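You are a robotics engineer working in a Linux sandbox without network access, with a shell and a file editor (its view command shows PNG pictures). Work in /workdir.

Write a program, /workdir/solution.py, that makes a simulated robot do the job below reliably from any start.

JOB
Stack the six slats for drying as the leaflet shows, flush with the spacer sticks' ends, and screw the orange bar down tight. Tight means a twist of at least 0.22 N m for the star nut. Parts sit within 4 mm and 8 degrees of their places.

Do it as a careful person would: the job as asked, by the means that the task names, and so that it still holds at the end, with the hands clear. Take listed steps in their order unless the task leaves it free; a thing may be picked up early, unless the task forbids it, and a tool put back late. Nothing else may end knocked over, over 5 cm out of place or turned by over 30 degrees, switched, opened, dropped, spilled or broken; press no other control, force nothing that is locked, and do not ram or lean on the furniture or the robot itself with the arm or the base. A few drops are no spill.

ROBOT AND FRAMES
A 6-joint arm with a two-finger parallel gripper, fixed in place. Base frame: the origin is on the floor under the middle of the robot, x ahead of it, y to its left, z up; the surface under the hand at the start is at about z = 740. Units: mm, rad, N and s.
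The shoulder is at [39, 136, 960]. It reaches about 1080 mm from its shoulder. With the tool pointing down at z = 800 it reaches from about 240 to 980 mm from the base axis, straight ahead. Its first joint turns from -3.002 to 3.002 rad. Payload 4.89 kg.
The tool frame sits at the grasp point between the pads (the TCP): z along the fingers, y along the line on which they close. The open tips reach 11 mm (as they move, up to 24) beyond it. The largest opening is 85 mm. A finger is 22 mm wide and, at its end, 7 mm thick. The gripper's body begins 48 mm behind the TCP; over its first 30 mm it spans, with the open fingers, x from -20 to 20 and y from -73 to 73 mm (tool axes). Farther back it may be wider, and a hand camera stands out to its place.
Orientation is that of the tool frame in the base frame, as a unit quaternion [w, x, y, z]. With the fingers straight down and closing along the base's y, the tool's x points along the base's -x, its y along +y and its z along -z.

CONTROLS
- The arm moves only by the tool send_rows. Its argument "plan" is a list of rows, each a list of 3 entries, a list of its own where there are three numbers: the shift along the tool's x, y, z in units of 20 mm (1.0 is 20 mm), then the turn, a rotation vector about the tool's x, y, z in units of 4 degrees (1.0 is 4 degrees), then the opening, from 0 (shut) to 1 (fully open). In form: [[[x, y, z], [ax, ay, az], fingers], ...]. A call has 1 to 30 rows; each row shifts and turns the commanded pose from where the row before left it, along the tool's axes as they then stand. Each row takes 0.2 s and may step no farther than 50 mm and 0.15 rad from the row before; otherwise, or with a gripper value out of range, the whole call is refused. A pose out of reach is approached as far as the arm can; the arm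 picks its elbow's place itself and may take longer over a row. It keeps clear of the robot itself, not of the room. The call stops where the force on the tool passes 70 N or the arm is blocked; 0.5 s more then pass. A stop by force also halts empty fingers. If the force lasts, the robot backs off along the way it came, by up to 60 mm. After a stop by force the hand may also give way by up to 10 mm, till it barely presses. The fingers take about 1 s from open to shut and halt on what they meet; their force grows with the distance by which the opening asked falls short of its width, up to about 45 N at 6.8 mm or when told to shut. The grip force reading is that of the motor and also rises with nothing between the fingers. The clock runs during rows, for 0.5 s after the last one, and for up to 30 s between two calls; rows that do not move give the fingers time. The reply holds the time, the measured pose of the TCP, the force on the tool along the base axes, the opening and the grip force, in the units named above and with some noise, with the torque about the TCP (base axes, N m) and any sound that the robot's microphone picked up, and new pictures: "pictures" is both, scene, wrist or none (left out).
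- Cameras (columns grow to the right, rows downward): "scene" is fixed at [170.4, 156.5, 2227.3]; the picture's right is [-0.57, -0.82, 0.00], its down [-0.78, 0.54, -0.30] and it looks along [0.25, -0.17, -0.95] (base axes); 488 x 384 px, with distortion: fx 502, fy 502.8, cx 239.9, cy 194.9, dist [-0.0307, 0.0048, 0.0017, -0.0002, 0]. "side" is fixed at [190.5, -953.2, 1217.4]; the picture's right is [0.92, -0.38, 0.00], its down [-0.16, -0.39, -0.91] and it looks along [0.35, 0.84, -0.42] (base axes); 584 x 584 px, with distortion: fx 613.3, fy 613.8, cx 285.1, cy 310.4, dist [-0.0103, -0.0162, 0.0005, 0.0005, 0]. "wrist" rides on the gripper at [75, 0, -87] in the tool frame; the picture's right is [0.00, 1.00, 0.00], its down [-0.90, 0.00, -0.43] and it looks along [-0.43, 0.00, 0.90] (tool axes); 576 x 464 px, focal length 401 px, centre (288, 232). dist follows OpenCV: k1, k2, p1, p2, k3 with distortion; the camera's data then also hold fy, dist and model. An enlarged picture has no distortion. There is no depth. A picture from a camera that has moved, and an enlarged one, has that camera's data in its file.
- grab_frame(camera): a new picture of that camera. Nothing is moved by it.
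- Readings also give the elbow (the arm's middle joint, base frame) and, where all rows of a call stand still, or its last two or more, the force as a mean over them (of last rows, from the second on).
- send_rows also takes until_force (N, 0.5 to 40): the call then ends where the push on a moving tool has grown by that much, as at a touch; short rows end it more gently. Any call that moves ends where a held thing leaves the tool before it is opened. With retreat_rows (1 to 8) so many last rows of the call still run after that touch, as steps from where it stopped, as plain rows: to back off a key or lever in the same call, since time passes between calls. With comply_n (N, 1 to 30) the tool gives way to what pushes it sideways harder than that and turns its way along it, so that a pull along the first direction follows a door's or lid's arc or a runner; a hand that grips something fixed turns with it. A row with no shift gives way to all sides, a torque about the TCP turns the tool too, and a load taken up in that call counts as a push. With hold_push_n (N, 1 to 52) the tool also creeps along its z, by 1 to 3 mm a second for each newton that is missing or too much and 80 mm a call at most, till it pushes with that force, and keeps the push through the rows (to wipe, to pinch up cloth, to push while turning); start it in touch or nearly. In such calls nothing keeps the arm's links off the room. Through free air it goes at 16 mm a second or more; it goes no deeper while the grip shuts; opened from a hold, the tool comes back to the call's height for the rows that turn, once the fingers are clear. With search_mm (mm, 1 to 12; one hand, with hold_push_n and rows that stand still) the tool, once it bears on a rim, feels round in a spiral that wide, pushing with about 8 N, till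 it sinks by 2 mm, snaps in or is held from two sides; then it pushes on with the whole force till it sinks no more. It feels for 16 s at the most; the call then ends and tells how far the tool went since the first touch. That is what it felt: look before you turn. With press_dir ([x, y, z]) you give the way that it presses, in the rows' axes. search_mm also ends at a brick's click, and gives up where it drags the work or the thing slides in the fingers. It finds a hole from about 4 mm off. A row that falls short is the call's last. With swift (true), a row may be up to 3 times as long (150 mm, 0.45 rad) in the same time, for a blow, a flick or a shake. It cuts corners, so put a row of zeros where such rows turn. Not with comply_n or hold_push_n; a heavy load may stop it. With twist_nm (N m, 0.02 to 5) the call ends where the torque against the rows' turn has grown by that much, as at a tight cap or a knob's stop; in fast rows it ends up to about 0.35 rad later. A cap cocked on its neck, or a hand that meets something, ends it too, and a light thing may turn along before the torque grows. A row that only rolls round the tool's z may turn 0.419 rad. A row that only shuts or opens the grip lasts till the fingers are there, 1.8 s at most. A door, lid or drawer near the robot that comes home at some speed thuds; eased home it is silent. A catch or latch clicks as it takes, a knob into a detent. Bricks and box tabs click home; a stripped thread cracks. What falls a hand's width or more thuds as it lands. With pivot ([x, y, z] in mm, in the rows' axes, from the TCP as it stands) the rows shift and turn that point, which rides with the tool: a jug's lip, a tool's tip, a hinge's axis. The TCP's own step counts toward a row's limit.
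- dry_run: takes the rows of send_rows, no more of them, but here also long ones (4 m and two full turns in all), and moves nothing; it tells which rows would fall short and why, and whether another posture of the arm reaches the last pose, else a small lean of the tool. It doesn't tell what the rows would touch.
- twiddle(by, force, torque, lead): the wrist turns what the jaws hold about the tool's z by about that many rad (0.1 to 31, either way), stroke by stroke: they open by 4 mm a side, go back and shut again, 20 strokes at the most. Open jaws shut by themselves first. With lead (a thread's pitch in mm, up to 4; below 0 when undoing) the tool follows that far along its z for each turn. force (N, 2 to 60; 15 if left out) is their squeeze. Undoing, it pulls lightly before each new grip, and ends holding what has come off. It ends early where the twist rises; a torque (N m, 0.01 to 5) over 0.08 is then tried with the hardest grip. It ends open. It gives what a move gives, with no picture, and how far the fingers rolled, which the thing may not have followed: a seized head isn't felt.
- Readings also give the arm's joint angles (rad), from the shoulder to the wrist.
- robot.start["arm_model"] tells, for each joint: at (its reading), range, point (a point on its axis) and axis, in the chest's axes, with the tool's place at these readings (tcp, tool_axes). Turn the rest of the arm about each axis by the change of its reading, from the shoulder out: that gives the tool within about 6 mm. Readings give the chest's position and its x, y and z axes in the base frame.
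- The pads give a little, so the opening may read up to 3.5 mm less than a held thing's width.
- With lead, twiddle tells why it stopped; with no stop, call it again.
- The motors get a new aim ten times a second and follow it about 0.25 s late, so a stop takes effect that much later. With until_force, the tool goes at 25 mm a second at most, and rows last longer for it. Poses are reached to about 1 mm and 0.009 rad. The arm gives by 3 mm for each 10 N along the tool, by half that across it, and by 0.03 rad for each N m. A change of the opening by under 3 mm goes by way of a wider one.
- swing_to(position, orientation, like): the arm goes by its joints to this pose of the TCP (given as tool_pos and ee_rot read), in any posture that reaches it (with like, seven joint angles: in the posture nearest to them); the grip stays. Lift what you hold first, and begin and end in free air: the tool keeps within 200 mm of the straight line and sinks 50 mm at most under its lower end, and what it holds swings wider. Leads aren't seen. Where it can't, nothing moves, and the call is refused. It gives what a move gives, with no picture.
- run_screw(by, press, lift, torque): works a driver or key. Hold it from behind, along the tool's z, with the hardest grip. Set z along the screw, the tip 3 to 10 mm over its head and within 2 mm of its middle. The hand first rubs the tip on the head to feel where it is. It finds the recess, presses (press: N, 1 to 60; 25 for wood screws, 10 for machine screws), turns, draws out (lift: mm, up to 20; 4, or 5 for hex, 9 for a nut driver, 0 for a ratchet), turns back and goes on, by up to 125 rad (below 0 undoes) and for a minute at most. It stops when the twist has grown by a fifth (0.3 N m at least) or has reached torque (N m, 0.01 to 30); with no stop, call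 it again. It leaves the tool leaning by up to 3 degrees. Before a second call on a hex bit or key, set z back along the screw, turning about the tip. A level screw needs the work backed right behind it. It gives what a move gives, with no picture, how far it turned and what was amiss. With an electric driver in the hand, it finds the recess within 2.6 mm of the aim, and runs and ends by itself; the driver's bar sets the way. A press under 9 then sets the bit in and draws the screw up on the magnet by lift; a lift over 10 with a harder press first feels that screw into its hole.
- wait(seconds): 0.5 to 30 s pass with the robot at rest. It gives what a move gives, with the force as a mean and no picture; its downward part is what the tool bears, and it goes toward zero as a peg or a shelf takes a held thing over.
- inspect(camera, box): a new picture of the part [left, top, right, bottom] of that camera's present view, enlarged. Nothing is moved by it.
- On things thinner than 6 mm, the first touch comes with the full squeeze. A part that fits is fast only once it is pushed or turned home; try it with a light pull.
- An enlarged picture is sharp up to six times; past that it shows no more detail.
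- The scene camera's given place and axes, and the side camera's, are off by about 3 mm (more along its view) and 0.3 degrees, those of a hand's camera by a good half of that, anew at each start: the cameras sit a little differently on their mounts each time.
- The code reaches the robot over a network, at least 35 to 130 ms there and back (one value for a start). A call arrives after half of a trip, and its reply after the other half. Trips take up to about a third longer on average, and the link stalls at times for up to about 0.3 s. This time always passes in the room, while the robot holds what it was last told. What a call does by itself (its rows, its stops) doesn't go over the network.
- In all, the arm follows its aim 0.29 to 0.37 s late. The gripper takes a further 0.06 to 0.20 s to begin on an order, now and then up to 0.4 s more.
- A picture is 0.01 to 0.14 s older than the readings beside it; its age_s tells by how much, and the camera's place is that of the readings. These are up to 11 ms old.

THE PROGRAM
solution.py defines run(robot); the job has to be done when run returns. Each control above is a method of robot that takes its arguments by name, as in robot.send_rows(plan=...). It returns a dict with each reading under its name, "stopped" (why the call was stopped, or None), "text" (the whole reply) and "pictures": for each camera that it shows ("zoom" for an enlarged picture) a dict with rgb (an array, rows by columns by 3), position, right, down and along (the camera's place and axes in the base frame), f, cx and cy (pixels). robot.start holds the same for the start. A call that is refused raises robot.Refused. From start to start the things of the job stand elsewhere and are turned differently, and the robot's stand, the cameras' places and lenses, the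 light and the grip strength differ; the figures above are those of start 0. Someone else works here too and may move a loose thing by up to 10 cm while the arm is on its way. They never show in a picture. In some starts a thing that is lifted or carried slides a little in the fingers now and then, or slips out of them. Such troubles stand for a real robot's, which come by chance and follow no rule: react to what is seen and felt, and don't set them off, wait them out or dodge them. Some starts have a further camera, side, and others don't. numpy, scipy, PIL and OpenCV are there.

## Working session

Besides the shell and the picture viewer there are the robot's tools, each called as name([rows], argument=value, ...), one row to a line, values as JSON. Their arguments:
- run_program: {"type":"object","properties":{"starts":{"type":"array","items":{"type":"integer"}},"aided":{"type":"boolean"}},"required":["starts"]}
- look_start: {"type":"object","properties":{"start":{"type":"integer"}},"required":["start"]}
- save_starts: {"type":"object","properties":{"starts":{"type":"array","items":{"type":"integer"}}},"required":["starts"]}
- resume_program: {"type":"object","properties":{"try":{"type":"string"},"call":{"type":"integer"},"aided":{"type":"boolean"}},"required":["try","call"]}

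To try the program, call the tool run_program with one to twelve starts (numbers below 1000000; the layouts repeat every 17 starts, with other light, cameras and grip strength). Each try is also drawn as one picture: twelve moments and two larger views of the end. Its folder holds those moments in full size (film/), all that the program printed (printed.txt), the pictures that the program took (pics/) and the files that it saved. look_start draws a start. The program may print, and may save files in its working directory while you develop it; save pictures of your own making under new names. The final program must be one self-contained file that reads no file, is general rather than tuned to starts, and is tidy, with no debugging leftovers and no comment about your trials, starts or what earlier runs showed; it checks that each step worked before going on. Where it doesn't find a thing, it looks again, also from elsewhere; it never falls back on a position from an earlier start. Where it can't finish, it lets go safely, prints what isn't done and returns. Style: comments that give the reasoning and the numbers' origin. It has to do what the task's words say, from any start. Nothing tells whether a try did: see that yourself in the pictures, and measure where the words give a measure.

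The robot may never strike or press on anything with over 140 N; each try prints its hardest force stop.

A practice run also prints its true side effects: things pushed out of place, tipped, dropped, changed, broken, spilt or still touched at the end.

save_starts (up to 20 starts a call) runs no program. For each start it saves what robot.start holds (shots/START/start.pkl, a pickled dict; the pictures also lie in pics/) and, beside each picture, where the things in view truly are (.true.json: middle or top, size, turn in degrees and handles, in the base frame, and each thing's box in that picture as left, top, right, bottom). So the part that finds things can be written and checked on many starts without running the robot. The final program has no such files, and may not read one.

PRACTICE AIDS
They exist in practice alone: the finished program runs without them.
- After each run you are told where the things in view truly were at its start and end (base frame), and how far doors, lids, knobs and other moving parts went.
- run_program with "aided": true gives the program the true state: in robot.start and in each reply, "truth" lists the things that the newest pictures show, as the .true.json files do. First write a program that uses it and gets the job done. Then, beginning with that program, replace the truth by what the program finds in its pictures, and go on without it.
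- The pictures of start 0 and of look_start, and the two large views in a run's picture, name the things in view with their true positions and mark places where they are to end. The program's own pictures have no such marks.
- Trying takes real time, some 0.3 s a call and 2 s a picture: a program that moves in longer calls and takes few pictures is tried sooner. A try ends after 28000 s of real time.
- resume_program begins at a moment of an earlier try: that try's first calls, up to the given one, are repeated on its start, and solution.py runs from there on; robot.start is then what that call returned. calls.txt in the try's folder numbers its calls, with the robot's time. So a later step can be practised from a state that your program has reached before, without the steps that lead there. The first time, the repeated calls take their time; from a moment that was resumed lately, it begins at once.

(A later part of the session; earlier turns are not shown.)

```bash
cd /workdir; cat src/b_vision.py
```

```text
# ------------------------------------------------------------------------------------ vision

class View:
    """A picture, with its camera's pose in the frame that is worked in."""

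    def __init__(self, picture, frame=np.eye(4), mount=np.eye(4), grey=0.0, fingers=()):
        self.picture, self.fingers = picture, list(fingers)
        camera = shift(*picture["position"])
        axes = np.column_stack([picture[name] for name in ("right", "down", "along")])
        camera[:3, :3] = Rotation.from_matrix(axes).as_matrix()
        self.camera = inverse(frame) @ camera @ mount
        self.rgb = cv2.GaussianBlur(picture["rgb"].astype(np.float32), (0, 0), 0.6)
        # Logarithms of colour ratios do not change with shade; the 6 tames the grain in the dark.
        log = np.log(cv2.GaussianBlur(self.rgb, (0, 0), 0.7) + 6)
        self.light = log.mean(axis=2)
        self.warm = log[..., 0] - log[..., 2] - np.float32(grey)
        self.blue = log[..., 2] - log[..., 1]
        self.maps = {}

    def project(self, points, camera=None):
        p = self.picture
        local = apply(inverse(self.camera if camera is None else camera), points)
        depth = np.maximum(local[..., 2], 1.0)
        x, y = local[..., 0] / depth, local[..., 1] / depth
        if p.get("dist") is not None:
            k1, k2, p1, p2, k3 = p["dist"]
            r = np.minimum(x * x + y * y, 2.0)
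            s = 1 + k1 * r + k2 * r ** 2 + k3 * r ** 3
            x, y = (x * s + 2 * p1 * x * y + p2 * (r + 2 * x * x),
                    y * s + 2 * p2 * x * y + p1 * (r + 2 * y * y))
        return np.stack([x * p["f"] + p["cx"], y * p.get("fy", p["f"]) + p["cy"]], axis=-1) - 0.5

    def sees(self, points, solids=()):
        pixel = self.project(points)
        seen = ((pixel > 2) & (pixel < np.array(self.light.shape[::-1]) - 3)).all(axis=-1)
        for box in [*self.fingers, *solids]:
            seen[seen] = ~box.hides(self.camera[:3, 3], points[seen])
        return seen

    def colour_map(self, kind):
        """How much each pixel looks like that kind of part (None: the jig), from 0 to 1.

        Against the grey bench, log(red / blue) is 0.25 to 0.47 on the slats, about 0.62 on the
        sticks, 1.25 on the bar and 0 on the black nuts; log(blue / green) is 0.4 on the jig.
        """
        if kind not in self.maps:
            if kind is None:
                likeness = ramp(self.blue - min(np.median(self.blue), 0.1), 0.12, 0.3)
            elif kind is SLAT:
                likeness = ramp(self.warm, 0.1, 0.26) * ramp(self.warm, 0.62, 0.52)
            elif kind is STICK:
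                likeness = ramp(self.warm, 0.25, 0.55) * ramp(self.warm, 1.0, 0.85)
                likeness *= ramp(self.darkness(), 0.1, 0.35)
            elif kind is BAR:
                likeness = ramp(self.warm, 0.65, 0.95)
            else:
                likeness = ramp(np.abs(self.warm), 0.35, 0.2) * ramp(self.darkness(), 0.2, 0.6)
            self.maps[kind] = likeness.astype(np.float32)
        return self.maps[kind]

    def darkness(self):
        """How much darker a pixel is than the bench and slats around it, some 30 mm across."""
        sigma = 30 * self.picture["f"] / max(self.camera[2, 3] - BENCH, 150) / 4
        weight = ((self.warm > -0.25) & (self.warm < 0.5)).astype(np.float32) + 1e-4
        total, count = (cv2.GaussianBlur(cv2.resize(image, None, fx=0.25, fy=0.25,
                                                    interpolation=cv2.INTER_AREA), (0, 0), sigma)
                        for image in (np.exp(self.light) * weight, weight))
        return cv2.resize(np.log(total / count), self.light.shape[::-1]) - self.light


def sample(image, pixel):
    """The image's values at an array of pixels with two leading axes."""
    return cv2.remap(image, pixel.astype(np.float32), None, cv2.INTER_LINEAR,
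                     borderMode=cv2.BORDER_REPLICATE)


def find_edges(view, edges, pose, reach, colour=None, solids=()):
    """Looks across a model's visible edges, up to reach pixels to each side, for the picture's.

    With a colour map only the silhouette is sought, where that colour ends: this is coarse, but
    shadows cannot mislead it. Without, any step in colour counts. Returns the model's samples,
    their normals in the picture and the pixels found, and which of these are clear steps.
    """
    points = apply(pose, edges[:, 0])
    along, level, side = (edges[:, k] @ pose[:3, :3].T for k in (1, 2, 3))
    sight = view.camera[:3, 3] - points
    front = [(normal * sight).sum(axis=1) > 0 for normal in (level, side)]
    use = front[0] ^ front[1] if colour is not None else front[0] | front[1]
    use[use] = view.sees(points[use], solids)
    if not use.any():
        return edges[use], np.zeros((0, 2)), np.zeros((0, 2)), np.zeros(0, bool)
    pixel = view.project(points[use])
    tangent = view.project(points[use] + along[use] / 2) - pixel
    tangent /= np.linalg.norm(tangent, axis=1, keepdims=True) + 1e-9
    normal = tangent[:, ::-1] * [1, -1]
    outward = view.project(points[use] + (level[use] + side[use]) / 2) - pixel
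    normal *= np.sign((normal * outward).sum(axis=1, keepdims=True))
    steps = np.arange(-reach - 1, reach + 1.1, 0.5)
    lines = pixel[:, None] + steps[:, None] * normal[:, None]
    image = view.rgb if colour is None else colour
    profile = sum(sample(image, lines + k * tangent[:, None]) for k in (-1, 0, 1)) / 3
    slope = profile[:, :-2] - profile[:, 2:]
    if colour is None:
        strength = np.linalg.norm(slope, axis=2) / (profile.mean(axis=(1, 2))[:, None] + 15)
    else:
        strength = slope
    middle = strength[:, 1:-1]
    peaks = middle * ((middle >= strength[:, :-2]) & (middle >= strength[:, 2:]))
    best = (peaks * np.exp(-0.5 * (steps[2:-2] / reach) ** 2)).argmax(axis=1)
    rows = np.arange(len(best))
    before, peak, after = (strength[rows, best + k] for k in range(3))
    between = np.clip((after - before) / (2 * (2 * peak - before - after) + 1e-9), -1, 1)
    found = pixel + (steps[2:-2][best] + between / 2)[:, None] * normal
    return edges[use], normal, found, peaks[rows, best] > (0.04 if colour is None else 0.08)


def solve(misses, start, sigma, scale):
    """Robust least squares. The numbers are held near 0 by their sigma; a miss of more than
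    scale pixels counts for little."""
    values, sigma = np.array(start, float), np.asarray(sigma, float)
    base = misses(values)
    slopes = np.column_stack([(misses(values + step) - base) / 1e-4
                              for step in np.eye(len(values)) * 1e-4])
    change = np.zeros(len(values))
    for _ in range(6):
        weight = 1 / (1 + ((base + slopes @ change) / scale) ** 2) ** 2
        weighted = slopes.T * weight
        change = -np.linalg.solve(weighted @ slopes + np.diag(sigma ** -2),
                                  weighted @ base + values / sigma ** 2)
    return values + change


# How far a part may be from its expected pose: along its x, y and z, and about them.
LYING = (20, 20, 0.02, 1e-4, 1e-4, 0.3)
FALLEN = (3, 3, 3, 0.1, 0.05, 0.05)
THREADED = (0.3, 0.3, 0.02, 1e-4, 1e-4, 0.3)
GRIPPED = (5, 0.5, 0.1, 0.002, 0.002, 0.01)
SLID = (5, 0.5, 3, 0.01, 0.1, 0.01)         # flat pads leave it free only in their own plane


class Part:
    """A part as it was last seen, with the share of its edges that the pictures bore out."""

    def __init__(self, kind, pose, support=1.0):
        self.kind, self.pose, self.support = kind, pose, support

    def boxes(self):
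        return [box.at(self.pose) for box in self.kind.boxes]

    def points(self):
        return apply(self.pose, self.kind.points)

    def middle(self):
        return apply(self.pose, [0, 0, self.kind.height / 2])

    def laid_at(self, z):
        return Part(self.kind, flat(*self.middle()[:2], z, heading(self.pose)), self.support)

    def strays(self, other):
        """The farthest that a point of the part is from the same point of the other."""
        return np.linalg.norm(self.points() - other.points(), axis=1).max()

    def lies_at(self, z):
        """Whether it lies level and upright at this height, as closely as pictures tell."""
        return self.strays(self.laid_at(z)) < 3.5

    def freedom(self):
        return LYING if self.pose[2, 2] > 0.999 else FALLEN


def fit_part(views, kind, pose, sigma=LYING, coarse=(8, 5, 3), fine=(2, 1.5), solids=()):
    """Moves a part's model onto its edges in the views: first its silhouette, then all edges."""
    values = np.zeros(6)
    every_edge = np.concatenate([kind.edges, kind.holes])
    for stage, reach in enumerate([*coarse, *fine]):
        rough = stage < len(coarse)
        found = [find_edges(view, kind.edges if rough else every_edge, pose @ twist(values), reach,
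                            view.colour_map(kind) if rough else None, solids) for view in views]

        def misses(trial):
            return np.concatenate([
                ((view.project(apply(pose @ twist(trial), edges[:, 0])) - pixel) * normal).sum(1)[clear]
                for view, (edges, normal, pixel, clear) in zip(views, found)])

        values = solve(misses, values, sigma, reach * 0.6)
    # The long sides fit wherever the part has slid along them, so ends and holes count apart.
    edges, clear = (np.concatenate([item[k] for item in found]) for k in (0, 3))
    good = clear.copy()
    good[clear] = np.abs(misses(values)) < 0.7 * fine[-1]
    crosswise = np.abs(edges[:, 1, 0]) < 0.8
    shares = [good[group].mean() for group in (crosswise, ~crosswise) if group.sum() >= 5]
    return Part(kind, pose @ twist(values), min(shares, default=0.0))


def best_of(parts):
    return max(parts, key=lambda part: part.support)


def top_view(views, maps, xs, ys, z, solids=()):
    """The views' maps laid on a level grid: 1 where they show the colour, -1 where they do not,
    and 0 where nothing is seen. Steep lines of sight count most, as they show no side faces."""
    grid = np.stack([*np.meshgrid(xs, ys), np.full((len(ys), len(xs)), z)], axis=-1)
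    total, weights = np.zeros((2, len(ys), len(xs)))
    for view, image in zip(views, maps):
        sight = view.camera[:3, 3] - grid
        weight = view.sees(grid, solids) * (sight[..., 2] / np.linalg.norm(sight, axis=-1)) ** 6
        total += weight * (2 * sample(image, view.project(grid)) - 1)
        weights += weight
    return (total / (weights + 1e-6)).astype(np.float32)


def match_outline(evidence, outline, cell, period, count, least):
    """Places where the outline is filled with the colour and a 6 mm band round it is not.
    Yields (column, row, yaw, score), best first; a perfect match scores 1."""
    radius = np.linalg.norm(outline, axis=1).max()
    half = int((radius + 10) / cell)
    best, best_yaw = np.full(evidence.shape, -1.0), np.zeros(evidence.shape)

    def filled(shape, yaw, centre):
        corners = apply(turn(z=yaw), np.pad(outline, ((0, 0), (0, 1))))[:, :2] / cell + centre
        return cv2.fillPoly(np.zeros(shape, np.uint8), [np.int32(corners * 16)], 1, shift=4)

    for yaw in np.linspace(0, period, int(period * radius / 7) + 3, endpoint=False):
        inside = filled((2 * half + 1,) * 2, yaw, half)
        gap = cv2.distanceTransform(1 - inside, cv2.DIST_L2, 3) * cell
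        band = (gap > 2) & (gap < 8.1)
        kernel = 0.6 * inside / inside.sum() - 0.4 * band / band.sum()
        score = cv2.filter2D(evidence, -1, np.float32(kernel), borderType=cv2.BORDER_CONSTANT)
        best_yaw[score > best] = yaw
        best = np.maximum(best, score)
    for _ in range(count):
        row, column = np.unravel_index(best.argmax(), best.shape)
        if best[row, column] < least:
            return
        yield column, row, best_yaw[row, column], best[row, column]
        taken = filled(best.shape, best_yaw[row, column], [column, row])
        best[cv2.distanceTransform(1 - taken, cv2.DIST_L2, 3) * cell < 10] = -1


def find_lying(views, kind, count, solids):
    """Up to count parts of one kind that lie flat on the bench, apart from the known solids."""
    cell = 3.0 if kind in (SLAT, BAR) else 2.0
    xs, ys = np.arange(*BENCH_X, cell), np.arange(*BENCH_Y, cell)
    evidence = top_view(views, [view.colour_map(kind) for view in views], xs, ys,
                        BENCH + kind.height - 4, solids)
    rated = []
    for column, row, yaw, score in match_outline(evidence, kind.outline, cell, kind.period,
                                                 count + 2, 0.35):
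        part = fit_part(views, kind, flat(xs[column], ys[row], BENCH, yaw), solids=solids)
        rated.append((score * part.support, part))
    parts = []
    # True parts rate over 0.4, and shadows and the leaflet's drawings under 0.3. A part that lies
    # on its side or on another one has under 0.6 of its edges where a flat one would.
    for rating, part in sorted(rated, key=lambda item: -item[0]):
        taken = solids + [box for other in parts for box in other.boxes()]
        if rating > 0.33 and part.support > 0.6 and clearance(part.points(), taken) > -4:
            parts.append(part)
    return parts[:count]


class Surplus:
    """What a view shows of one kind of part beyond the things that are known to be there.

    Its maps hold that kind's colour (1), other colours (-1), and the picture's edges as the
    cosine and sine of their doubled direction. What known things account for is left at 0.
    """

    def __init__(self, view, kind, parts, solids):
        self.view, self.kind = view, kind
        p, (rows, columns) = view.picture, view.light.shape
        u, v = np.meshgrid(np.arange(1, columns, 2) - p["cx"], np.arange(1, rows, 2) - p["cy"])
        rays = np.stack([u, v, np.full(u.shape, p["f"])], axis=-1) / p["f"] @ view.camera[:3, :3].T

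        def depth(boxes):
            return np.min([np.full(u.shape, 1e4)]
                          + [box.entry(view.camera[:3, 3], rays) for box in boxes], axis=0)

        def full(image):
            return cv2.resize(np.float32(image), (columns, rows), interpolation=cv2.INTER_NEAREST)

        depths = {each: depth(box for part in parts if part.kind is each for box in part.boxes())
                  for each in KINDS}
        nearest = np.min([depth([BENCH_TOP, *solids, *view.fingers]), *depths.values()], axis=0)
        nearest = nearest.clip(1.0)
        self.depth = full(nearest)
        # Over a flat face the inverse depth is linear, so its Laplacian marks the known edges.
        creases = full(np.abs(cv2.Laplacian(1 / nearest, cv2.CV_64F)) * nearest > 2e-3)
        fresh = 1 - cv2.dilate(creases, np.ones((2, 2)))
        # The second colour is for the nut's brass, which is as warm as the bar's paint.
        colours = [np.minimum(2 * view.colour_map(each) - 1,
                              1 - cv2.dilate(full(depths[each] <= nearest), np.ones((5, 5))))
                   for each in (kind, BAR)]
        log = np.log(view.rgb + 10)
        dx, dy = (cv2.Sobel(log, cv2.CV_32F, *order) / 8 for order in ((1, 0), (0, 1)))
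        cosine, sine = (dy * dy - dx * dx).sum(axis=2), (-2 * dx * dy).sum(axis=2)
        power = np.hypot(cosine, sine) + 1e-9
        # Wood grain and soft shadows stay under a slope of about 0.04.
        weight = fresh * ramp(np.sqrt(power), 0.04, 0.12) / power
        self.sharp = np.dstack([*colours, cosine * weight, sine * weight]).astype(np.float32)
        self.blur(1.0)

    def blur(self, sigma):
        self.maps = cv2.GaussianBlur(self.sharp, (0, 0), sigma) * [1, 1, sigma ** 0.5, sigma ** 0.5]

    def score(self, poses, edges, colour=0):
        """For many poses at once, how well the edges and their faces' colour are borne out."""
        p, local = self.view.picture, np.float32(inverse(self.view.camera) @ poses)
        point, along, *normals = (np.float32(edges[:, k]) @ local[:, :3, :3].transpose(0, 2, 1)
                                  for k in range(4))
        point += local[:, None, :3, 3]

        def read(points):
            depth = np.maximum(points[..., 2], 1)
            u, v = (np.int32(points[..., k] / depth * p["f"] + centre)
                    for k, centre in enumerate((p["cx"], p["cy"])))
            row, column = v.clip(0, self.depth.shape[0] - 1), u.clip(0, self.depth.shape[1] - 1)
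            seen = (row == v) & (column == u) & (depth < self.depth[row, column] + 3)
            return self.maps[row, column] * seen[..., None]

        sight = point / -np.linalg.norm(point, axis=2, keepdims=True)
        facing = [np.einsum("ijk,ijk->ij", normal, sight).clip(0) for normal in normals]
        faces = sum(read(point - 4 * normals[1 - k])[..., colour] * facing[k] for k in (0, 1))
        x, y = (along[..., k] - along[..., 2] * point[..., k] / point[..., 2] for k in (0, 1))
        maps = read(point)
        lines = (maps[..., 2] * (x * x - y * y) + maps[..., 3] * 2 * x * y) / (x * x + y * y + 0.05)
        return (faces + lines * (facing[0] + facing[1] > 0)).sum(axis=1)


def likely_spots(surpluses, near, count):
    """The places with the most of a kind's colour that no known part accounts for. A dropped
    part seldom bounces over 150 mm, so places near to where it was lost count more."""
    xs, ys = np.arange(*BENCH_X, 4.0), np.arange(*BENCH_Y, 4.0)
    views, kind = [surplus.view for surplus in surpluses], surpluses[0].kind
    colours = 2 if kind is NUT else 1
    maps = [(surplus.sharp[..., :colours].max(axis=2).clip(0) + 1) / 2 for surplus in surpluses]
    amount = np.max([cv2.GaussianBlur(top_view(views, maps, xs, ys, BENCH + z) ** 2, (0, 0),
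                                      kind.radius / 10) for z in (10, 35, 60, 85, 110)], axis=0)

    def distance(point):
        return np.hypot(xs - point[0], (ys - point[1])[:, None])

    if near is not None:
        amount *= 0.2 + np.exp(-0.5 * (distance(near) / 130) ** 2)
    for _ in range(count):
        row, column = np.unravel_index(amount.argmax(), amount.shape)
        yield np.array([xs[column], ys[row]])
        amount[distance([xs[column], ys[row]]) < 40 + kind.radius] = 0


def find_fallen(surpluses, spot, solids):
    """A part that lies near the spot in any attitude, on whatever it has landed.

    Many guesses climb toward a better score by random steps, first on blurred maps and then,
    the best of them only, on sharper ones. The winners are fitted to the pictures' edges.
    """
    kind, random = surpluses[0].kind, np.random.default_rng(0)
    surpluses = [s for s in surpluses if s.view.sees(np.array([[*spot[:2], BENCH + 20]]))[0]]
    if not surpluses:
        return Part(kind, flat(*spot[:2], BENCH), 0.0)
    edges = kind.edges[random.permutation(len(kind.edges))[:90]]
    middle = shift(z=kind.height / 2)
    levers = np.array([1, 1, 1, 20, 0.7 * kind.radius, 0.7 * kind.radius])

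    def about_middle(shifts, rotations):
        poses = np.tile(np.eye(4), (len(shifts), 1, 1))
        poses[:, :3, :3], poses[:, :3, 3] = rotations.as_matrix(), shifts
        return poses @ inverse(middle)

    def rate(poses):
        total = sum(surplus.score(poses, edges) for surplus in surpluses)
        if kind is NUT:
            total += sum(surplus.score(poses, COLLAR, 1) for surplus in surpluses)
        lowest = (poses[:, 2, :3] @ edges[:, 0].T).min(axis=1) + poses[:, 2, 3]
        return total / len(surpluses) - 2 * np.maximum(BENCH - lowest, 0)

    count = 8000
    rolls = random.choice([0, 0, np.pi / 2, np.pi], count) + random.normal(0, 0.2, count)
    angles = np.column_stack([random.uniform(0, 2 * np.pi, count), random.normal(0, 0.15, count),
                              rolls])
    places = np.column_stack([spot[:2] + random.normal(0, 15 + 0.3 * kind.radius, (count, 2)),
                              BENCH + 7 + 125 * random.random(count) ** 2])
    poses = about_middle(places, Rotation.from_euler("ZYX", angles))
    for sigma, keep, rounds in ((7.0, 500, 25), (3.5, 150, 50), (1.5, 40, 90)):
        for surplus in surpluses:
            surplus.blur(sigma)
        rating = rate(poses)
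        best = np.argsort(-rating)[:keep]
        poses, rating = poses[best], rating[best]
        for _ in range(rounds):
            steps = (random.normal(0, sigma, (keep, 6)) * random.uniform(0.3, 2.5, (keep, 1))
                     * (random.random((keep, 6)) < 0.5) / levers)
            trial = poses @ middle @ about_middle(steps[:, :3], Rotation.from_rotvec(steps[:, 3:]))
            new = rate(trial)
            poses[new > rating], rating = trial[new > rating], np.maximum(new, rating)
    parts = [fit_part([s.view for s in surpluses], kind, pose, FALLEN, (), (4, 3, 2, 2), solids)
             for pose in poses[np.argsort(-rating)[:5]]]
    rating = rate(np.array([part.pose for part in parts]))
    part = parts[rating.argmax()]
    # A true part scores 45 to 95 on its 90 samples, a shadow or a known part's edge under 20.
    part.support *= np.clip(rating.max() / 45, 0, 1)
    # Of the attitudes that look alike, the one with z up is taken, and then the one with y up.
    part.pose = max((part.pose @ same for same in kind.symmetries),
                    key=lambda pose: pose[2, 2] + pose[2, 1])
    return part


def spot_jig(view, robot):
    """The jig's rough frame from its blue plate, with y pointing away from the robot's place,
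    and how fully the plate is seen (0 to 1)."""
    xs, ys = np.arange(-300, 1200, 4.0), np.arange(-1200, 1200, 4.0)
    evidence = top_view([view], [view.colour_map(None)], xs, ys, BENCH + 8)
    column, row, yaw, score = next(match_outline(evidence, rectangle(-135, 135, -78, 78), 4.0,
                                                 np.pi, 1, -1.0))
    frame = flat(xs[column], ys[row], 0, yaw)
    return frame if apply(inverse(frame), robot)[1] < 0 else frame @ turn(z=np.pi), score


def rod_edges(view):
    """The outlines of the rods' bright threaded ends, which depend on where the camera is."""
    samples = []
    for x in (-ROD_X, ROD_X):
        toward = (view.camera[:3, 3] - [x, 0, 0]) * [1, 1, 0]
        distance = np.linalg.norm(toward)
        if distance > 30:
            toward /= distance
            for side, z in itertools.product((-1, 1), np.arange(ROD_TOP - 21, ROD_TOP - 2)):
                out = side * np.cross([0, 0, 1], toward)
                samples.append([[x, 0, z] + 4 * out, [0, 0, 1], toward, out - toward])
    return np.array(samples).reshape(-1, 4, 3)


def fit_jig(views, frame, mount_sigma=(1e-3,) * 3 + (1e-6,) * 3):
    """The jig's frame and the error in the hand camera's mounting, fitted together.

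    Seen from several sides and heights the two come apart, since only the mounting's error
    turns with the hand. Returns the frame, the mounting's correction and the edges' support.
    """
    values = np.zeros(9)
    given = [view.camera for view in views]

    def cameras(trial):
        to_jig = inverse(frame @ flat(trial[0], trial[1], 0, trial[2]))
        return [to_jig @ camera @ twist(trial[3:]) for camera in given]

    for reach in (10, 6, 4, 3, 2, 1.5, 1.5):
        found = []
        for view, camera in zip(views, cameras(values)):
            view.camera = camera
            # The plate's outline against the bench is the safe guide while the fit is far off.
            rough = reach > 4
            edges = PLATE_EDGES if rough else np.concatenate([JIG_EDGES, rod_edges(view)])
            found.append(find_edges(view, edges, np.eye(4), reach,
                                    view.colour_map(None) if rough else None, JIG_SOLIDS))

        def misses(trial):
            return np.concatenate([
                ((view.project(edges[:, 0], camera) - pixel) * normal).sum(1)[clear]
                for view, camera, (edges, normal, pixel, clear) in zip(views, cameras(trial), found)])

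        values = solve(misses, values, [50, 50, 0.3, *mount_sigma], reach * 0.6)
    for view, camera in zip(views, given):
        view.camera = camera
    support = (np.abs(misses(values)) < 1).sum() / max(1, sum(len(f[3]) for f in found))
    return frame @ flat(values[0], values[1], 0, values[2]), twist(values[3:]), support


def bench_grey(view):
    """The camera's colour cast, read off the neutral bench round the jig."""
    xs, ys = np.meshgrid(np.arange(-300, 300, 5.0), np.arange(-200, 150, 5.0))
    grid = np.stack([xs, ys, np.full(xs.shape, BENCH)], axis=-1)
    warm = sample(view.warm, view.project(grid))[view.sees(grid)]
    return float(np.median(warm[np.abs(warm) < 0.2]))


def find_leaflet(views):
    """The blocks that the leaflet takes up, and how clearly it stands out (0 to 1).

    It is a white card of 420 x 322 mm that leans back by 35 degrees on a foot 193 mm deep. Its
    lower edge gives its distance and turn, and then its sides give its place along that edge.
    """
    slope = turn(x=np.radians(55))

    def best(poses, border, inward):
        inner, outer = (np.array([apply(pose @ slope, border + k * inward) for pose in poses])
                        for k in (4, -4))
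        total, count = 0.0, 1.0
        for view in views:
            seen = view.sees(inner, JIG_SOLIDS)
            step = sample(view.light, view.project(inner)) - sample(view.light, view.project(outer))
            total += (np.clip(step / 0.3, -1, 1) * seen).sum(axis=1)
            count += seen.sum(axis=1)
        index = total.argmax()
        return poses[index], total[index] / count[index]

    pose, clear = best([flat(0, y, BENCH, yaw) for y in np.arange(90, 330, 3.0)
                        for yaw in np.radians(np.arange(-20, 20.1, 1.0))],
                       np.array([[x, 0, 0] for x in range(-200, 201, 10)]), np.array([0, 1, 0]))
    sides = np.array([[x, s, 0] for x in (-210, 210) for s in range(10, 320, 10)])
    pose, _ = best([pose @ shift(x) for x in np.arange(-200, 200, 2.0)], sides,
                   -np.sign(sides) * [1, 0, 0])
    return [Box((-216, 216), (-4, 326), (-40, 7), pose @ slope),
            Box((-216, 216), (-7, 195), (0, 6), pose)], clear


def find_wall(views):
    """The x of the room's wall, which ends the bench on the left: the wall's paint is bluer than
    the bench by about 0.06. If it is not seen, it is taken to be past the limits of the search."""
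    xs, ys = np.arange(BENCH_X[0], -250, 2.0), np.arange(-200, 200, 5.0)
    warm = top_view(views, [(np.clip(view.warm, -0.12, 0) + 1) / 2 for view in views], xs, ys, BENCH)
    step = np.convolve(np.median(warm, axis=0), np.repeat([1, -1], 15) / 15, "valid")
    return xs[step.argmax() + 15] if step.max() > 0.025 else BENCH_X[0]
```

```bash
cd /workdir; sed -n 1,450p src/d_job.py
```

```text
# ------------------------------------------------------------------------------------ grasps

class Side:
    """A face that a part may lie on. Its frame, given in the part's, has z up and y across the
    width that is gripped. The fingertips end floor mm over it.

    The lists hold the grasps to be tried: how far beyond the middle the part is held, as the
    camera sees it, the hand's skew to it and the hand's roll, both in degrees.
    """

    def __init__(self, frame, width, floor, backs=(0,), skews=(0,), rolls=(0,)):
        self.frame, self.width, self.floor = frame, width, floor
        self.backs, self.skews, self.rolls = backs, skews, rolls


Y_UP = turn(x=-np.pi / 2)
NUT_FLOOR = 7.0                 # the nut's knob begins 8 mm over its foot
# The upright side comes first, with the usual place to hold it. The stick's hole must stay clear
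# of the palm (20 mm) and the rod (4 mm); the bar is held so that one of its holes is in view. A
# tumbled part is held high, so that it can be tipped over, and a tumbled nut by two lobes' tips.
SIDES = {
    SLAT: [Side(np.eye(4), 50, 2.5, (0, -20, 20, -60, 60), rolls=(0, -4, 4, -8, 8)),
           Side(shift(0, -25, 7.5) @ Y_UP, 15, 34, (0, -40, 40), rolls=(0, -15, 15))],
    STICK: [Side(np.eye(4), 22, 2.5, (29, 0, -29, -48, 48), (0, -20, 20, -35, 35, -50, 50)),
            Side(shift(0, -11, 7) @ Y_UP, 14, 12, (0, -29, 29, -48, 48), (0, -25, 25, -45, 45))],
    BAR: [Side(np.eye(4), 28, 2.0, (-18, -27, -9, 20, -45, 45), rolls=(0, -4, 4, -8, 8))],
    NUT: [Side(np.eye(4), 33, NUT_FLOOR, skews=(0, -15, 15, 30)),
          Side(shift(0, -16.5, 15) @ Y_UP @ turn(z=np.pi / 2), 38, 5)]
    + [Side(shift(z=22) @ turn(x=np.pi) @ turn(z=np.radians(yaw)), 38, 2) for yaw in (30, 90, 150)]}
# By how much the place of the grasp may vary for a part that goes straight to the stack.
LEEWAY = {SLAT: 20, STICK: 0, BAR: 9, NUT: 0}


class Grasp:
    """A way to take a part, which is the tool's pose in the part's frame.

    The plain grasp is square to the upright part. Near the wall or at the end of the arm's reach
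    the hand leans about its closing line (pitch) or across it (roll), or stands askew and lets
    the closing pads turn the part; such a part is put aside and then taken plainly.
    """

    def __init__(self, kind, side, floor, way, back, pitch, skew, roll, slack):
        def pose(skew, roll):
            attitude = turn(z=skew) @ DOWN @ turn(y=pitch) @ turn(x=roll)
            tip, half = tip_reach(side.width), side.width / 2 + 7 + slack
            tips = apply(attitude, np.insert(rectangle(-11, 11, -half, half), 2, tip, 1))
            pad = apply(attitude, [0, 0, tip - 6])
            return side.frame @ way @ shift(back - pad[0], -pad[1], floor - tips[:, 2].min()) @ attitude

        self.side, self.tool = side, pose(skew, roll)
        # The pads square up a stick, but a nut may stay caught by its tips.
        self.swing = 0.0 if kind is NUT else skew
        self.held = inverse(pose(skew - self.swing, 0.0))
        across = 38.0 if kind is NUT else side.width / np.cos(skew) + 22 * abs(np.tan(skew))
        self.opening = across + 2 * slack
        off = abs(back - side.backs[0])
        self.plain = side is SIDES[kind][0] and pitch == skew == 0 and off <= LEEWAY[kind]
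        # The hand's lean when the part is upright says how far a tumbled part is from done.
        turned = lean(inverse(self.held)) + 0.1 * abs(pitch) + 0.7 * abs(skew) + 2 * abs(roll)
        self.cost = np.degrees(turned) - slack + 0.25 * off + (0 if self.plain else 30)

    def over(self, part, distance=0.0):
        """The tool's pose at that distance before the grasp, along the way it comes in."""
        return part.pose @ shift(*(distance * self.side.frame[:3, 2])) @ self.tool


@functools.lru_cache(maxsize=None)
def grasps(kind, raised=0.0):
    """The ways to take a part, the best first, with the upright grasps raised by so much."""
    found = []
    for side in SIDES[kind]:
        upright = side is SIDES[kind][0]
        ways = kind.ways if upright else (np.eye(4), turn(z=np.pi))
        pitches = (0, -12, 12, -22, 22, -32, 32, -42, 42)
        found += [Grasp(kind, side, side.floor + raised * upright, way, back, *np.radians(angles), slack)
                  for way in ways for back in side.backs for slack in (5, 3)
                  for angles in itertools.product(pitches, side.skews, side.rolls)]
    return sorted(found, key=lambda grasp: grasp.cost)


def set_down(held, most_lean):
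    """The held part's pose on a place of the bench: upright, or as near to that as the hand can
    lean. A stick tips off its side at 33 degrees, a slat at 17; a nut may need a second round."""
    tool = inverse(held.pose)
    axis = np.cross(tool[:3, 2], [0, 0, -1]) + 1e-4 * tool[:3, 1]
    part = Part(held.kind, turn(*(max(0.0, lean(tool) - most_lean) * axis / np.linalg.norm(axis))))
    return shift(*-part.middle()[:2], -part.points()[:, 2].min()) @ part.pose


# ------------------------------------------------------------------------------------- steps

class Step:
    """A part's place in the stack, and the part once it is there."""

    def __init__(self, kind, target, raised=0.0):
        self.kind, self.target, self.raised = kind, target, raised
        self.z = target[2, 3]
        self.part = None

    def is_met(self, part):
        """Whether the part sits well within the 4 mm and 8 degrees allowed."""
        x, y, _ = part.pose[:3, 3] - self.target[:3, 3]
        if self.kind is SLAT and -7 < x < 0:
            x = 0.0             # the end wall stops it at -3, but its shadow makes that seem more
        turned = abs(wrap(heading(part.pose) - heading(self.target), self.kind.period))
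        return (part.kind is self.kind and part.lies_at(self.z) and np.hypot(x, y) < 2.8
                and (turned * self.kind.radius < 5 or self.kind is NUT))


def leaflet_steps():
    steps = []
    for course in range(3):
        z = BEARER_TOP + course * COURSE
        steps += [Step(SLAT, flat(0, y, z)) for y in (SLAT_Y, -SLAT_Y)]
        if course < 2:
            # Beside the end wall the lowest stick is held 3 mm higher, for the knuckles' sake.
            steps += [Step(STICK, flat(x, 0, z + SLAT.height, np.pi / 2),
                           3.0 if course == 0 and x < 0 else 0.0) for x in (-ROD_X, ROD_X)]
    z += SLAT.height
    steps.append(Step(BAR, flat(0, 0, z)))
    return steps + [Step(NUT, flat(x, 0, z + BAR.height)) for x in (-ROD_X, ROD_X)]


def upright(x, y, z, yaw=np.pi / 2):
    return flat(x, y, z, yaw) @ DOWN


# From 320 mm over the bench the hand camera sees about 580 x 600 mm, mostly ahead of itself.
# The last picture is taken toward the robot, to see behind the stack.
SURVEY = [(-270, -195, 1), (-290, 40, 1), (0, -60, 1), (380, 40, 1), (450, -195, 1), (90, -195, 1),
          (0, 90, -1)]
SURVEY_Z = BENCH + 320.0
STACK_SPACE = Box((-123, 123), (-67, 67), (BENCH, CARRY_Z))
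# Shifts along and across a placed part, and turns, from which a look for it starts.
SEARCH_ON_STACK = {SLAT: ((0, 6, 12), (0, -5, 5, -10, 10), (0, -0.05, 0.05)),
                   STICK: ((0,), (0,), np.arange(-0.5, 0.51, 0.06)), BAR: ((0,), (0,), (0,))}
TIGHT = 0.35                    # N m: the 0.22 asked for, and a margin for the reading's noise


class Job:
    def __init__(self, robot):
        self.robot, self.hand = robot, Hand(robot)
        self.steps = leaflet_steps()
        self.room = []          # the wall and the leaflet
        self.loose = []
        self.held = None        # with its pose in the tool's frame
        self.doubt = None       # a spot where things may not be as they were last seen
        self.shaken = False     # whether something may have fallen on the stack
        self.failed = []        # the tool's poses at grasps that came to nothing

    def parts(self):
        return self.loose + [step.part for step in self.steps if step.part]

    def fixtures(self):
        return self.room + JIG_SOLIDS + [PLATE]

    def solids(self, but=None):
        return self.fixtures() + [box for part in self.parts() if part is not but
                                  for box in part.boxes()]

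    def missing(self, kind):
        return (sum(step.kind is kind for step in self.steps)
                - sum(part.kind is kind for part in self.parts()))

    # ------------------------------------------------------------------------------ travel

    def load_points(self, tool):
        return apply(tool @ self.held.pose, self.held.kind.points)

    def aloft(self, tool):
        """The pose, raised so that hand and load pass 15 mm over all that is on the bench."""
        lowest = apply(tool, hand_points(round(self.hand.width)))[:, 2].min()
        if self.held:
            lowest = min(lowest, self.load_points(tool)[:, 2].min())
        top = max([ROD_TOP] + [part.points()[:, 2].max() for part in self.parts()])
        return shift(z=max(0.0, CARRY_Z - tool[2, 3], top + 15 - lowest)) @ tool

    def route(self, start, goal):
        """Poses from start to goal that keep hand and load clear of the wall and the leaflet:
        straight if that is free, else by way of points over the bench's open front part."""
        hand = self.hand

        def room_at(pose):
            room = hand.room(pose, hand.width, self.room)
            if self.held:
                room = min(room, clearance(self.load_points(pose), self.room))
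            return room if abs(posture(hand.frame @ pose)[1]) < 3.0 else -1.0

        def over(pose, x, y):
            return shift(x - pose[0, 3], y - pose[1, 3]) @ pose

        def length(way):
            return sum(apart(a, b) + 20 for a, b in zip(way, way[1:]))

        spots = list(itertools.product((-300, -150, 0, 150, 300), (-150, -30, 70)))
        ways = [[start, goal]]
        ways += [[start, over(end, *spot), goal] for spot in spots for end in (start, goal)]
        ways += [[start, over(start, *a), over(goal, *b), goal] for a in spots for b in spots]
        needed = min(12.0, room_at(start) - 1, room_at(goal) - 1)
        for way in sorted(ways, key=length):
            poses = [hand.within_reach(pose) for a, b in zip(way, way[1:])
                     for pose in hand.line(a, b, 36.0)]
            if all(room_at(pose) >= needed for pose in poses):
                return poses
        raise Setback("there is no free way for the hand")

    def rising(self):
        """The way up to carrying height: straight at first, then inward if reach demands it."""
        hand = self.hand
        top = self.aloft(hand.aim)
        if top[2, 3] < hand.aim[2, 3] + 2:
            return [hand.aim]
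        clear = at_height(hand.aim, min(hand.aim[2, 3] + 40, top[2, 3]))
        return hand.line(hand.aim, clear, 14.0) + hand.line(clear, hand.within_reach(top), 30.0)

    def travel(self, goal):
        hand = self.hand
        up, above = self.rising(), hand.within_reach(self.aloft(goal))
        down = hand.line(above, goal, 30.0) if goal[2, 3] < above[2, 3] - 1 else []
        hand.trim = np.zeros(3)
        hand.follow(up + self.route(up[-1], above) + down)
        hand.shed_drift()

    def look_from(self, pose):
        """A picture from that pose, or from as near to it as the arm gets."""
        self.hand.opening = 85.0
        with contextlib.suppress(OutOfReach):
            self.travel(pose)
        return self.hand.look()

    def look_round(self, spot):
        """Pictures of a spot from four sides, each from as near as the hand has room."""
        hand, views = self.hand, []
        offsets = sorted(itertools.product((-30, -75, -120, 20, 60), (0, -70, 70, -130, 130)),
                         key=lambda offset: np.hypot(offset[0] + 30, offset[1]))
        for yaw in np.array([0, 0.5, 1, -0.5]) * np.pi:
            poses = (self.aloft(flat(*spot[:2], CARRY_Z + 30, yaw) @ shift(*offset) @ DOWN)
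                     for offset in offsets)
            pose = next((pose for pose in poses
                         if hand.reaches(pose) and hand.room(pose, 85, self.room) > 15), None)
            if pose is not None:
                views.append(self.look_from(pose))
        return views

    # ----------------------------------------------------------------------------- finding

    def find_jig(self):
        """Takes the bench frame from the jig. The arm may hide it from the scene camera, so
        that is asked again with the hand drawn back to either side."""
        hand = self.hand
        for place in (None, (300, -330), (330, 330), (520, -100)):
            hand.use_frame(np.eye(4))
            if place:
                hand.move(upright(*place, SURVEY_Z + 40, 0.0))
            scene = View(self.robot.grab_frame(camera="scene")["pictures"]["scene"])
            frame, score = spot_jig(scene, SHOULDER)
            if score < 0.45:
                continue
            hand.use_frame(frame)
            view = self.look_from(upright(0, -60, SURVEY_Z))
            # The end wall, blue like the plate, draws the rough match up to 25 mm toward itself.
            rough, _ = spot_jig(view, apply(inverse(hand.frame), SHOULDER))
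            frame, _, support = max((fit_jig([view], rough @ shift(x)) for x in (0, 8, 16, 24, -8)),
                                    key=lambda fit: fit[2])
            if support > 0.55:
                hand.use_frame(hand.frame @ frame)
                hand.grey = bench_grey(hand.view(hand.reply))
                return
        raise Setback("the jig is not to be seen")

    def survey_pictures(self, attempt):
        """The replies with pictures of the whole bench; each attempt is from other places."""
        nudge, replies = 25.0 * (attempt % 3), []
        for x, y, facing in SURVEY:
            self.look_from(upright(x + nudge, y - nudge, SURVEY_Z, facing * np.pi / 2))
            replies.append(self.hand.reply)
        return replies

    def find_room(self, views):
        leaflet, clear = find_leaflet(views[1:4])
        if clear < 0.5:
            raise Setback("the leaflet is not to be seen")
        wall = find_wall(views[:2])
        self.room = leaflet + [Box((wall - 300, wall), (-1500, 1000), (0, 2500))]

    def calibrate(self, high):
        """Measures the jig and the hand camera's mounting, given to about 1.7 mm and 0.17
        degrees, closely enough for holes with 0.75 mm of play."""
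        views = [high] + [self.look_from(upright(*pose)) for pose in (
            (0, -100, 920), (-45, 0, 960, 0.0), (0, -15, 940), (45, 0, 960, np.pi))]
        frame, mount, support = fit_jig(views, np.eye(4), (1.0,) * 3 + (0.002,) * 3)
        if support < 0.65:
            raise Setback("the jig's edges do not fit its model")
        self.hand.use_frame(self.hand.frame @ frame)
        self.hand.mount = self.hand.mount @ mount

    def prepare(self, attempt):
        self.room = []
        self.find_jig()
        replies = self.survey_pictures(attempt)
        views = [self.hand.view(reply) for reply in replies]
        self.find_room(views)
        self.calibrate(views[2])
        views = [self.hand.view(reply) for reply in replies]
        self.find_room(views)
        self.find_loose(views, None)

    def survey(self, attempt):
        spot, self.doubt = self.doubt, None
        views = self.look_round(spot)
        self.find_loose([self.hand.view(reply) for reply in self.survey_pictures(attempt)] + views,
                        spot)

    def find_loose(self, views, near):
        """Checks the known loose parts against new pictures, and seeks those that are missing:
        first flat on the bench, then in any attitude. One that lies in its place counts as placed."""
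        kept = []
        for part in self.loose:
            solids = self.solids(but=part)
            seen = fit_part(views, part.kind, part.pose, part.freedom(), (), (4, 3, 2), solids)
            if seen.support > 0.5:
                kept.append(seen)
            elif max(view.sees(part.points(), solids).mean() for view in views) < 0.5:
                kept.append(part)       # it is hidden, and will be looked at before it is taken
        self.loose = kept
        for kind in KINDS:
            if self.missing(kind):
                self.loose += find_lying(views, kind, self.missing(kind), self.solids())
        for kind in KINDS:
            while self.missing(kind) and self.seek(kind, views, near):
                pass
        for step in self.steps:
            if not step.part and all(lower.part for lower in self.steps if lower.z < step.z):
                step.part = next((part for part in self.loose if step.is_met(part)), None)
                self.loose = [part for part in self.loose if part is not step.part]

    def seek(self, kind, views, near):
        """Searches the likely spots for a fallen part. The best guesses get a close look, till
        one is beyond doubt; from afar, a shadow may pass for a black nut."""
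        parts, fixtures, solids = self.parts(), self.fixtures(), self.solids()
        surpluses = [Surplus(view, kind, parts, fixtures) for view in views]
        guesses = [find_fallen(surpluses, spot, solids) for spot in likely_spots(surpluses, near, 4)]
        best = Part(kind, np.eye(4), 0.0)
        for guess in sorted(guesses, key=lambda part: -part.support)[:3]:
            spot = guess.middle()
            closer = [Surplus(view, kind, parts, fixtures) for view in self.look_round(spot)]
            if any(each.view.sees(spot[None], self.room)[0] for each in closer):
                best = best_of([best, find_fallen(closer + surpluses, spot, solids)])
            if best.support > 0.7:
                break
        if best.support > 0.45:
            self.loose.append(best.laid_at(BENCH) if best.lies_at(BENCH) else best)
        return best.support > 0.45

    # ------------------------------------------------------------------------------ taking

    def best_grasp(self, part, raised=0.0):
        """The first grasp with 2 mm of room, or else the tight one with the most, and rather not
        one that has failed. Returns it after its rating, which is the lower the better."""
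        hand = self.hand
        others = self.solids(but=part)
        obstacles = others + part.boxes() + [Box((-900, 900), (-900, 900), (0, BENCH - 1))]
        best = (np.inf, None)
        for grasp in grasps(part.kind, raised):
            if grasp.cost >= best[0]:
                break
            tool = grasp.over(part)
            if (grasp.opening > 85 or (part.pose @ grasp.side.frame)[2, 2] < 0.5 or lean(tool) > 1.0
                    or not hand.reaches(tool) or not hand.reaches(shift(z=45) @ tool)):
                continue
            room = hand.room(tool, grasp.opening, obstacles)
            if room > 0:
                room = min(room, hand.room(tool, grasp.side.width, others),
                           hand.room(grasp.over(part, 28), grasp.opening, obstacles))
            if room > 0 and grasp.swing:
                pivot = shift(tool[0, 3], tool[1, 3])
                room = min([room] + [1 + clearance(apply(
                    pivot @ turn(z=share * grasp.swing) @ inverse(pivot), part.points()), others)
                    for share in (0.3, 0.6, 1.0)])
            failures = sum(apart(tool, other) < 12 and abs(tool - other)[:3, :3].max() < 0.25
                           for other in self.failed)
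            rating = grasp.cost + 25 * max(0.0, 2 - room) + 20 * failures
            if room > 0 and rating < best[0]:
                best = (rating, grasp)
        return best

    def locate(self, part, views):
        """A part in new pictures; one that lies flat may have been pushed some way."""
        kind, solids = part.kind, self.solids(but=part)
        fits = [fit_part(views, kind, part.pose, LYING, (20, 12, 6, 3), (3, 2), solids)
                ] if part.lies_at(BENCH) else []
        return best_of(fits + [fit_part(views, kind, part.pose, part.freedom(), (), (5, 3, 2), solids)])

    def approach(self, part, raised):
        """Brings the hand to 60 mm before a grasp of the part, and makes sure of where it lies."""
        hand, kind = self.hand, part.kind
        for _ in range(3):
            grasp = self.best_grasp(part, raised)[1]
            if not grasp:
                raise Setback(f"the fingers have no room at the {kind.name}")
            hand.opening = grasp.opening
            above = hand.within_reach(shift(z=32) @ grasp.over(part, 28))
            if apart(hand.aim, above) < 25 and abs(rotvec(inverse(hand.aim) @ above)).max() < 0.3:
                hand.move(above)
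            else:
                self.travel(above)
            view, points = hand.look(), part.points()
            seen = self.locate(part, [view])
            hidden = view.sees(points, self.solids(but=part)).sum() < 0.7 * view.sees(points).sum()
            if hidden or seen.support < 0.45:
                seen = self.locate(part, self.look_round(part.middle()))
                if seen.support < 0.45:
                    self.loose.remove(part)
                    raise Setback(f"the {kind.name} is not where it was")
                hand.opening = grasp.opening
                self.travel(above)
            elif part.freedom() is FALLEN:
                return grasp    # one picture cannot better what four sides have shown
            moved, part.pose = seen.strays(part), seen.pose
            if moved < 4:
                return grasp
        raise Setback(f"the {kind.name} is not seen clearly")

    def take(self, part, raised=0.0):
        hand, kind = self.hand, part.kind
        grasp = self.approach(part, raised)
        tool = grasp.over(part)
        self.failed.append(tool)
        hand.move(grasp.over(part, 28), 16.0)
        hand.settle(grasp.over(part, 28), 0.8)
        if hand.feel(tool, 2.5, 6.0):
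            raise Setback(f"the fingers met something at the {kind.name}")
        hand.settle(tool, 0.8)
        hand.grip(0.0)
        least, most = (29, 40) if kind is NUT else (grasp.side.width - 4.5, grasp.side.width + 2)
        if not least < hand.width < most:
            hand.grip(grasp.opening)
            raise Setback(f"the fingers did not close on the {kind.name}")
        self.failed.pop()
        self.loose.remove(part)
        self.held = Part(kind, shift(z=(inverse(hand.pose) @ tool)[2, 3]) @ grasp.held)
        return grasp

    def measure_held(self):
        """Finds where the part sits in the fingers, in which it may have slid."""
        hand, kind = self.hand, self.held.kind
        hand.look()
        view = View(hand.reply["pictures"]["wrist"], hand.frame @ hand.pose, hand.mount, hand.grey,
```

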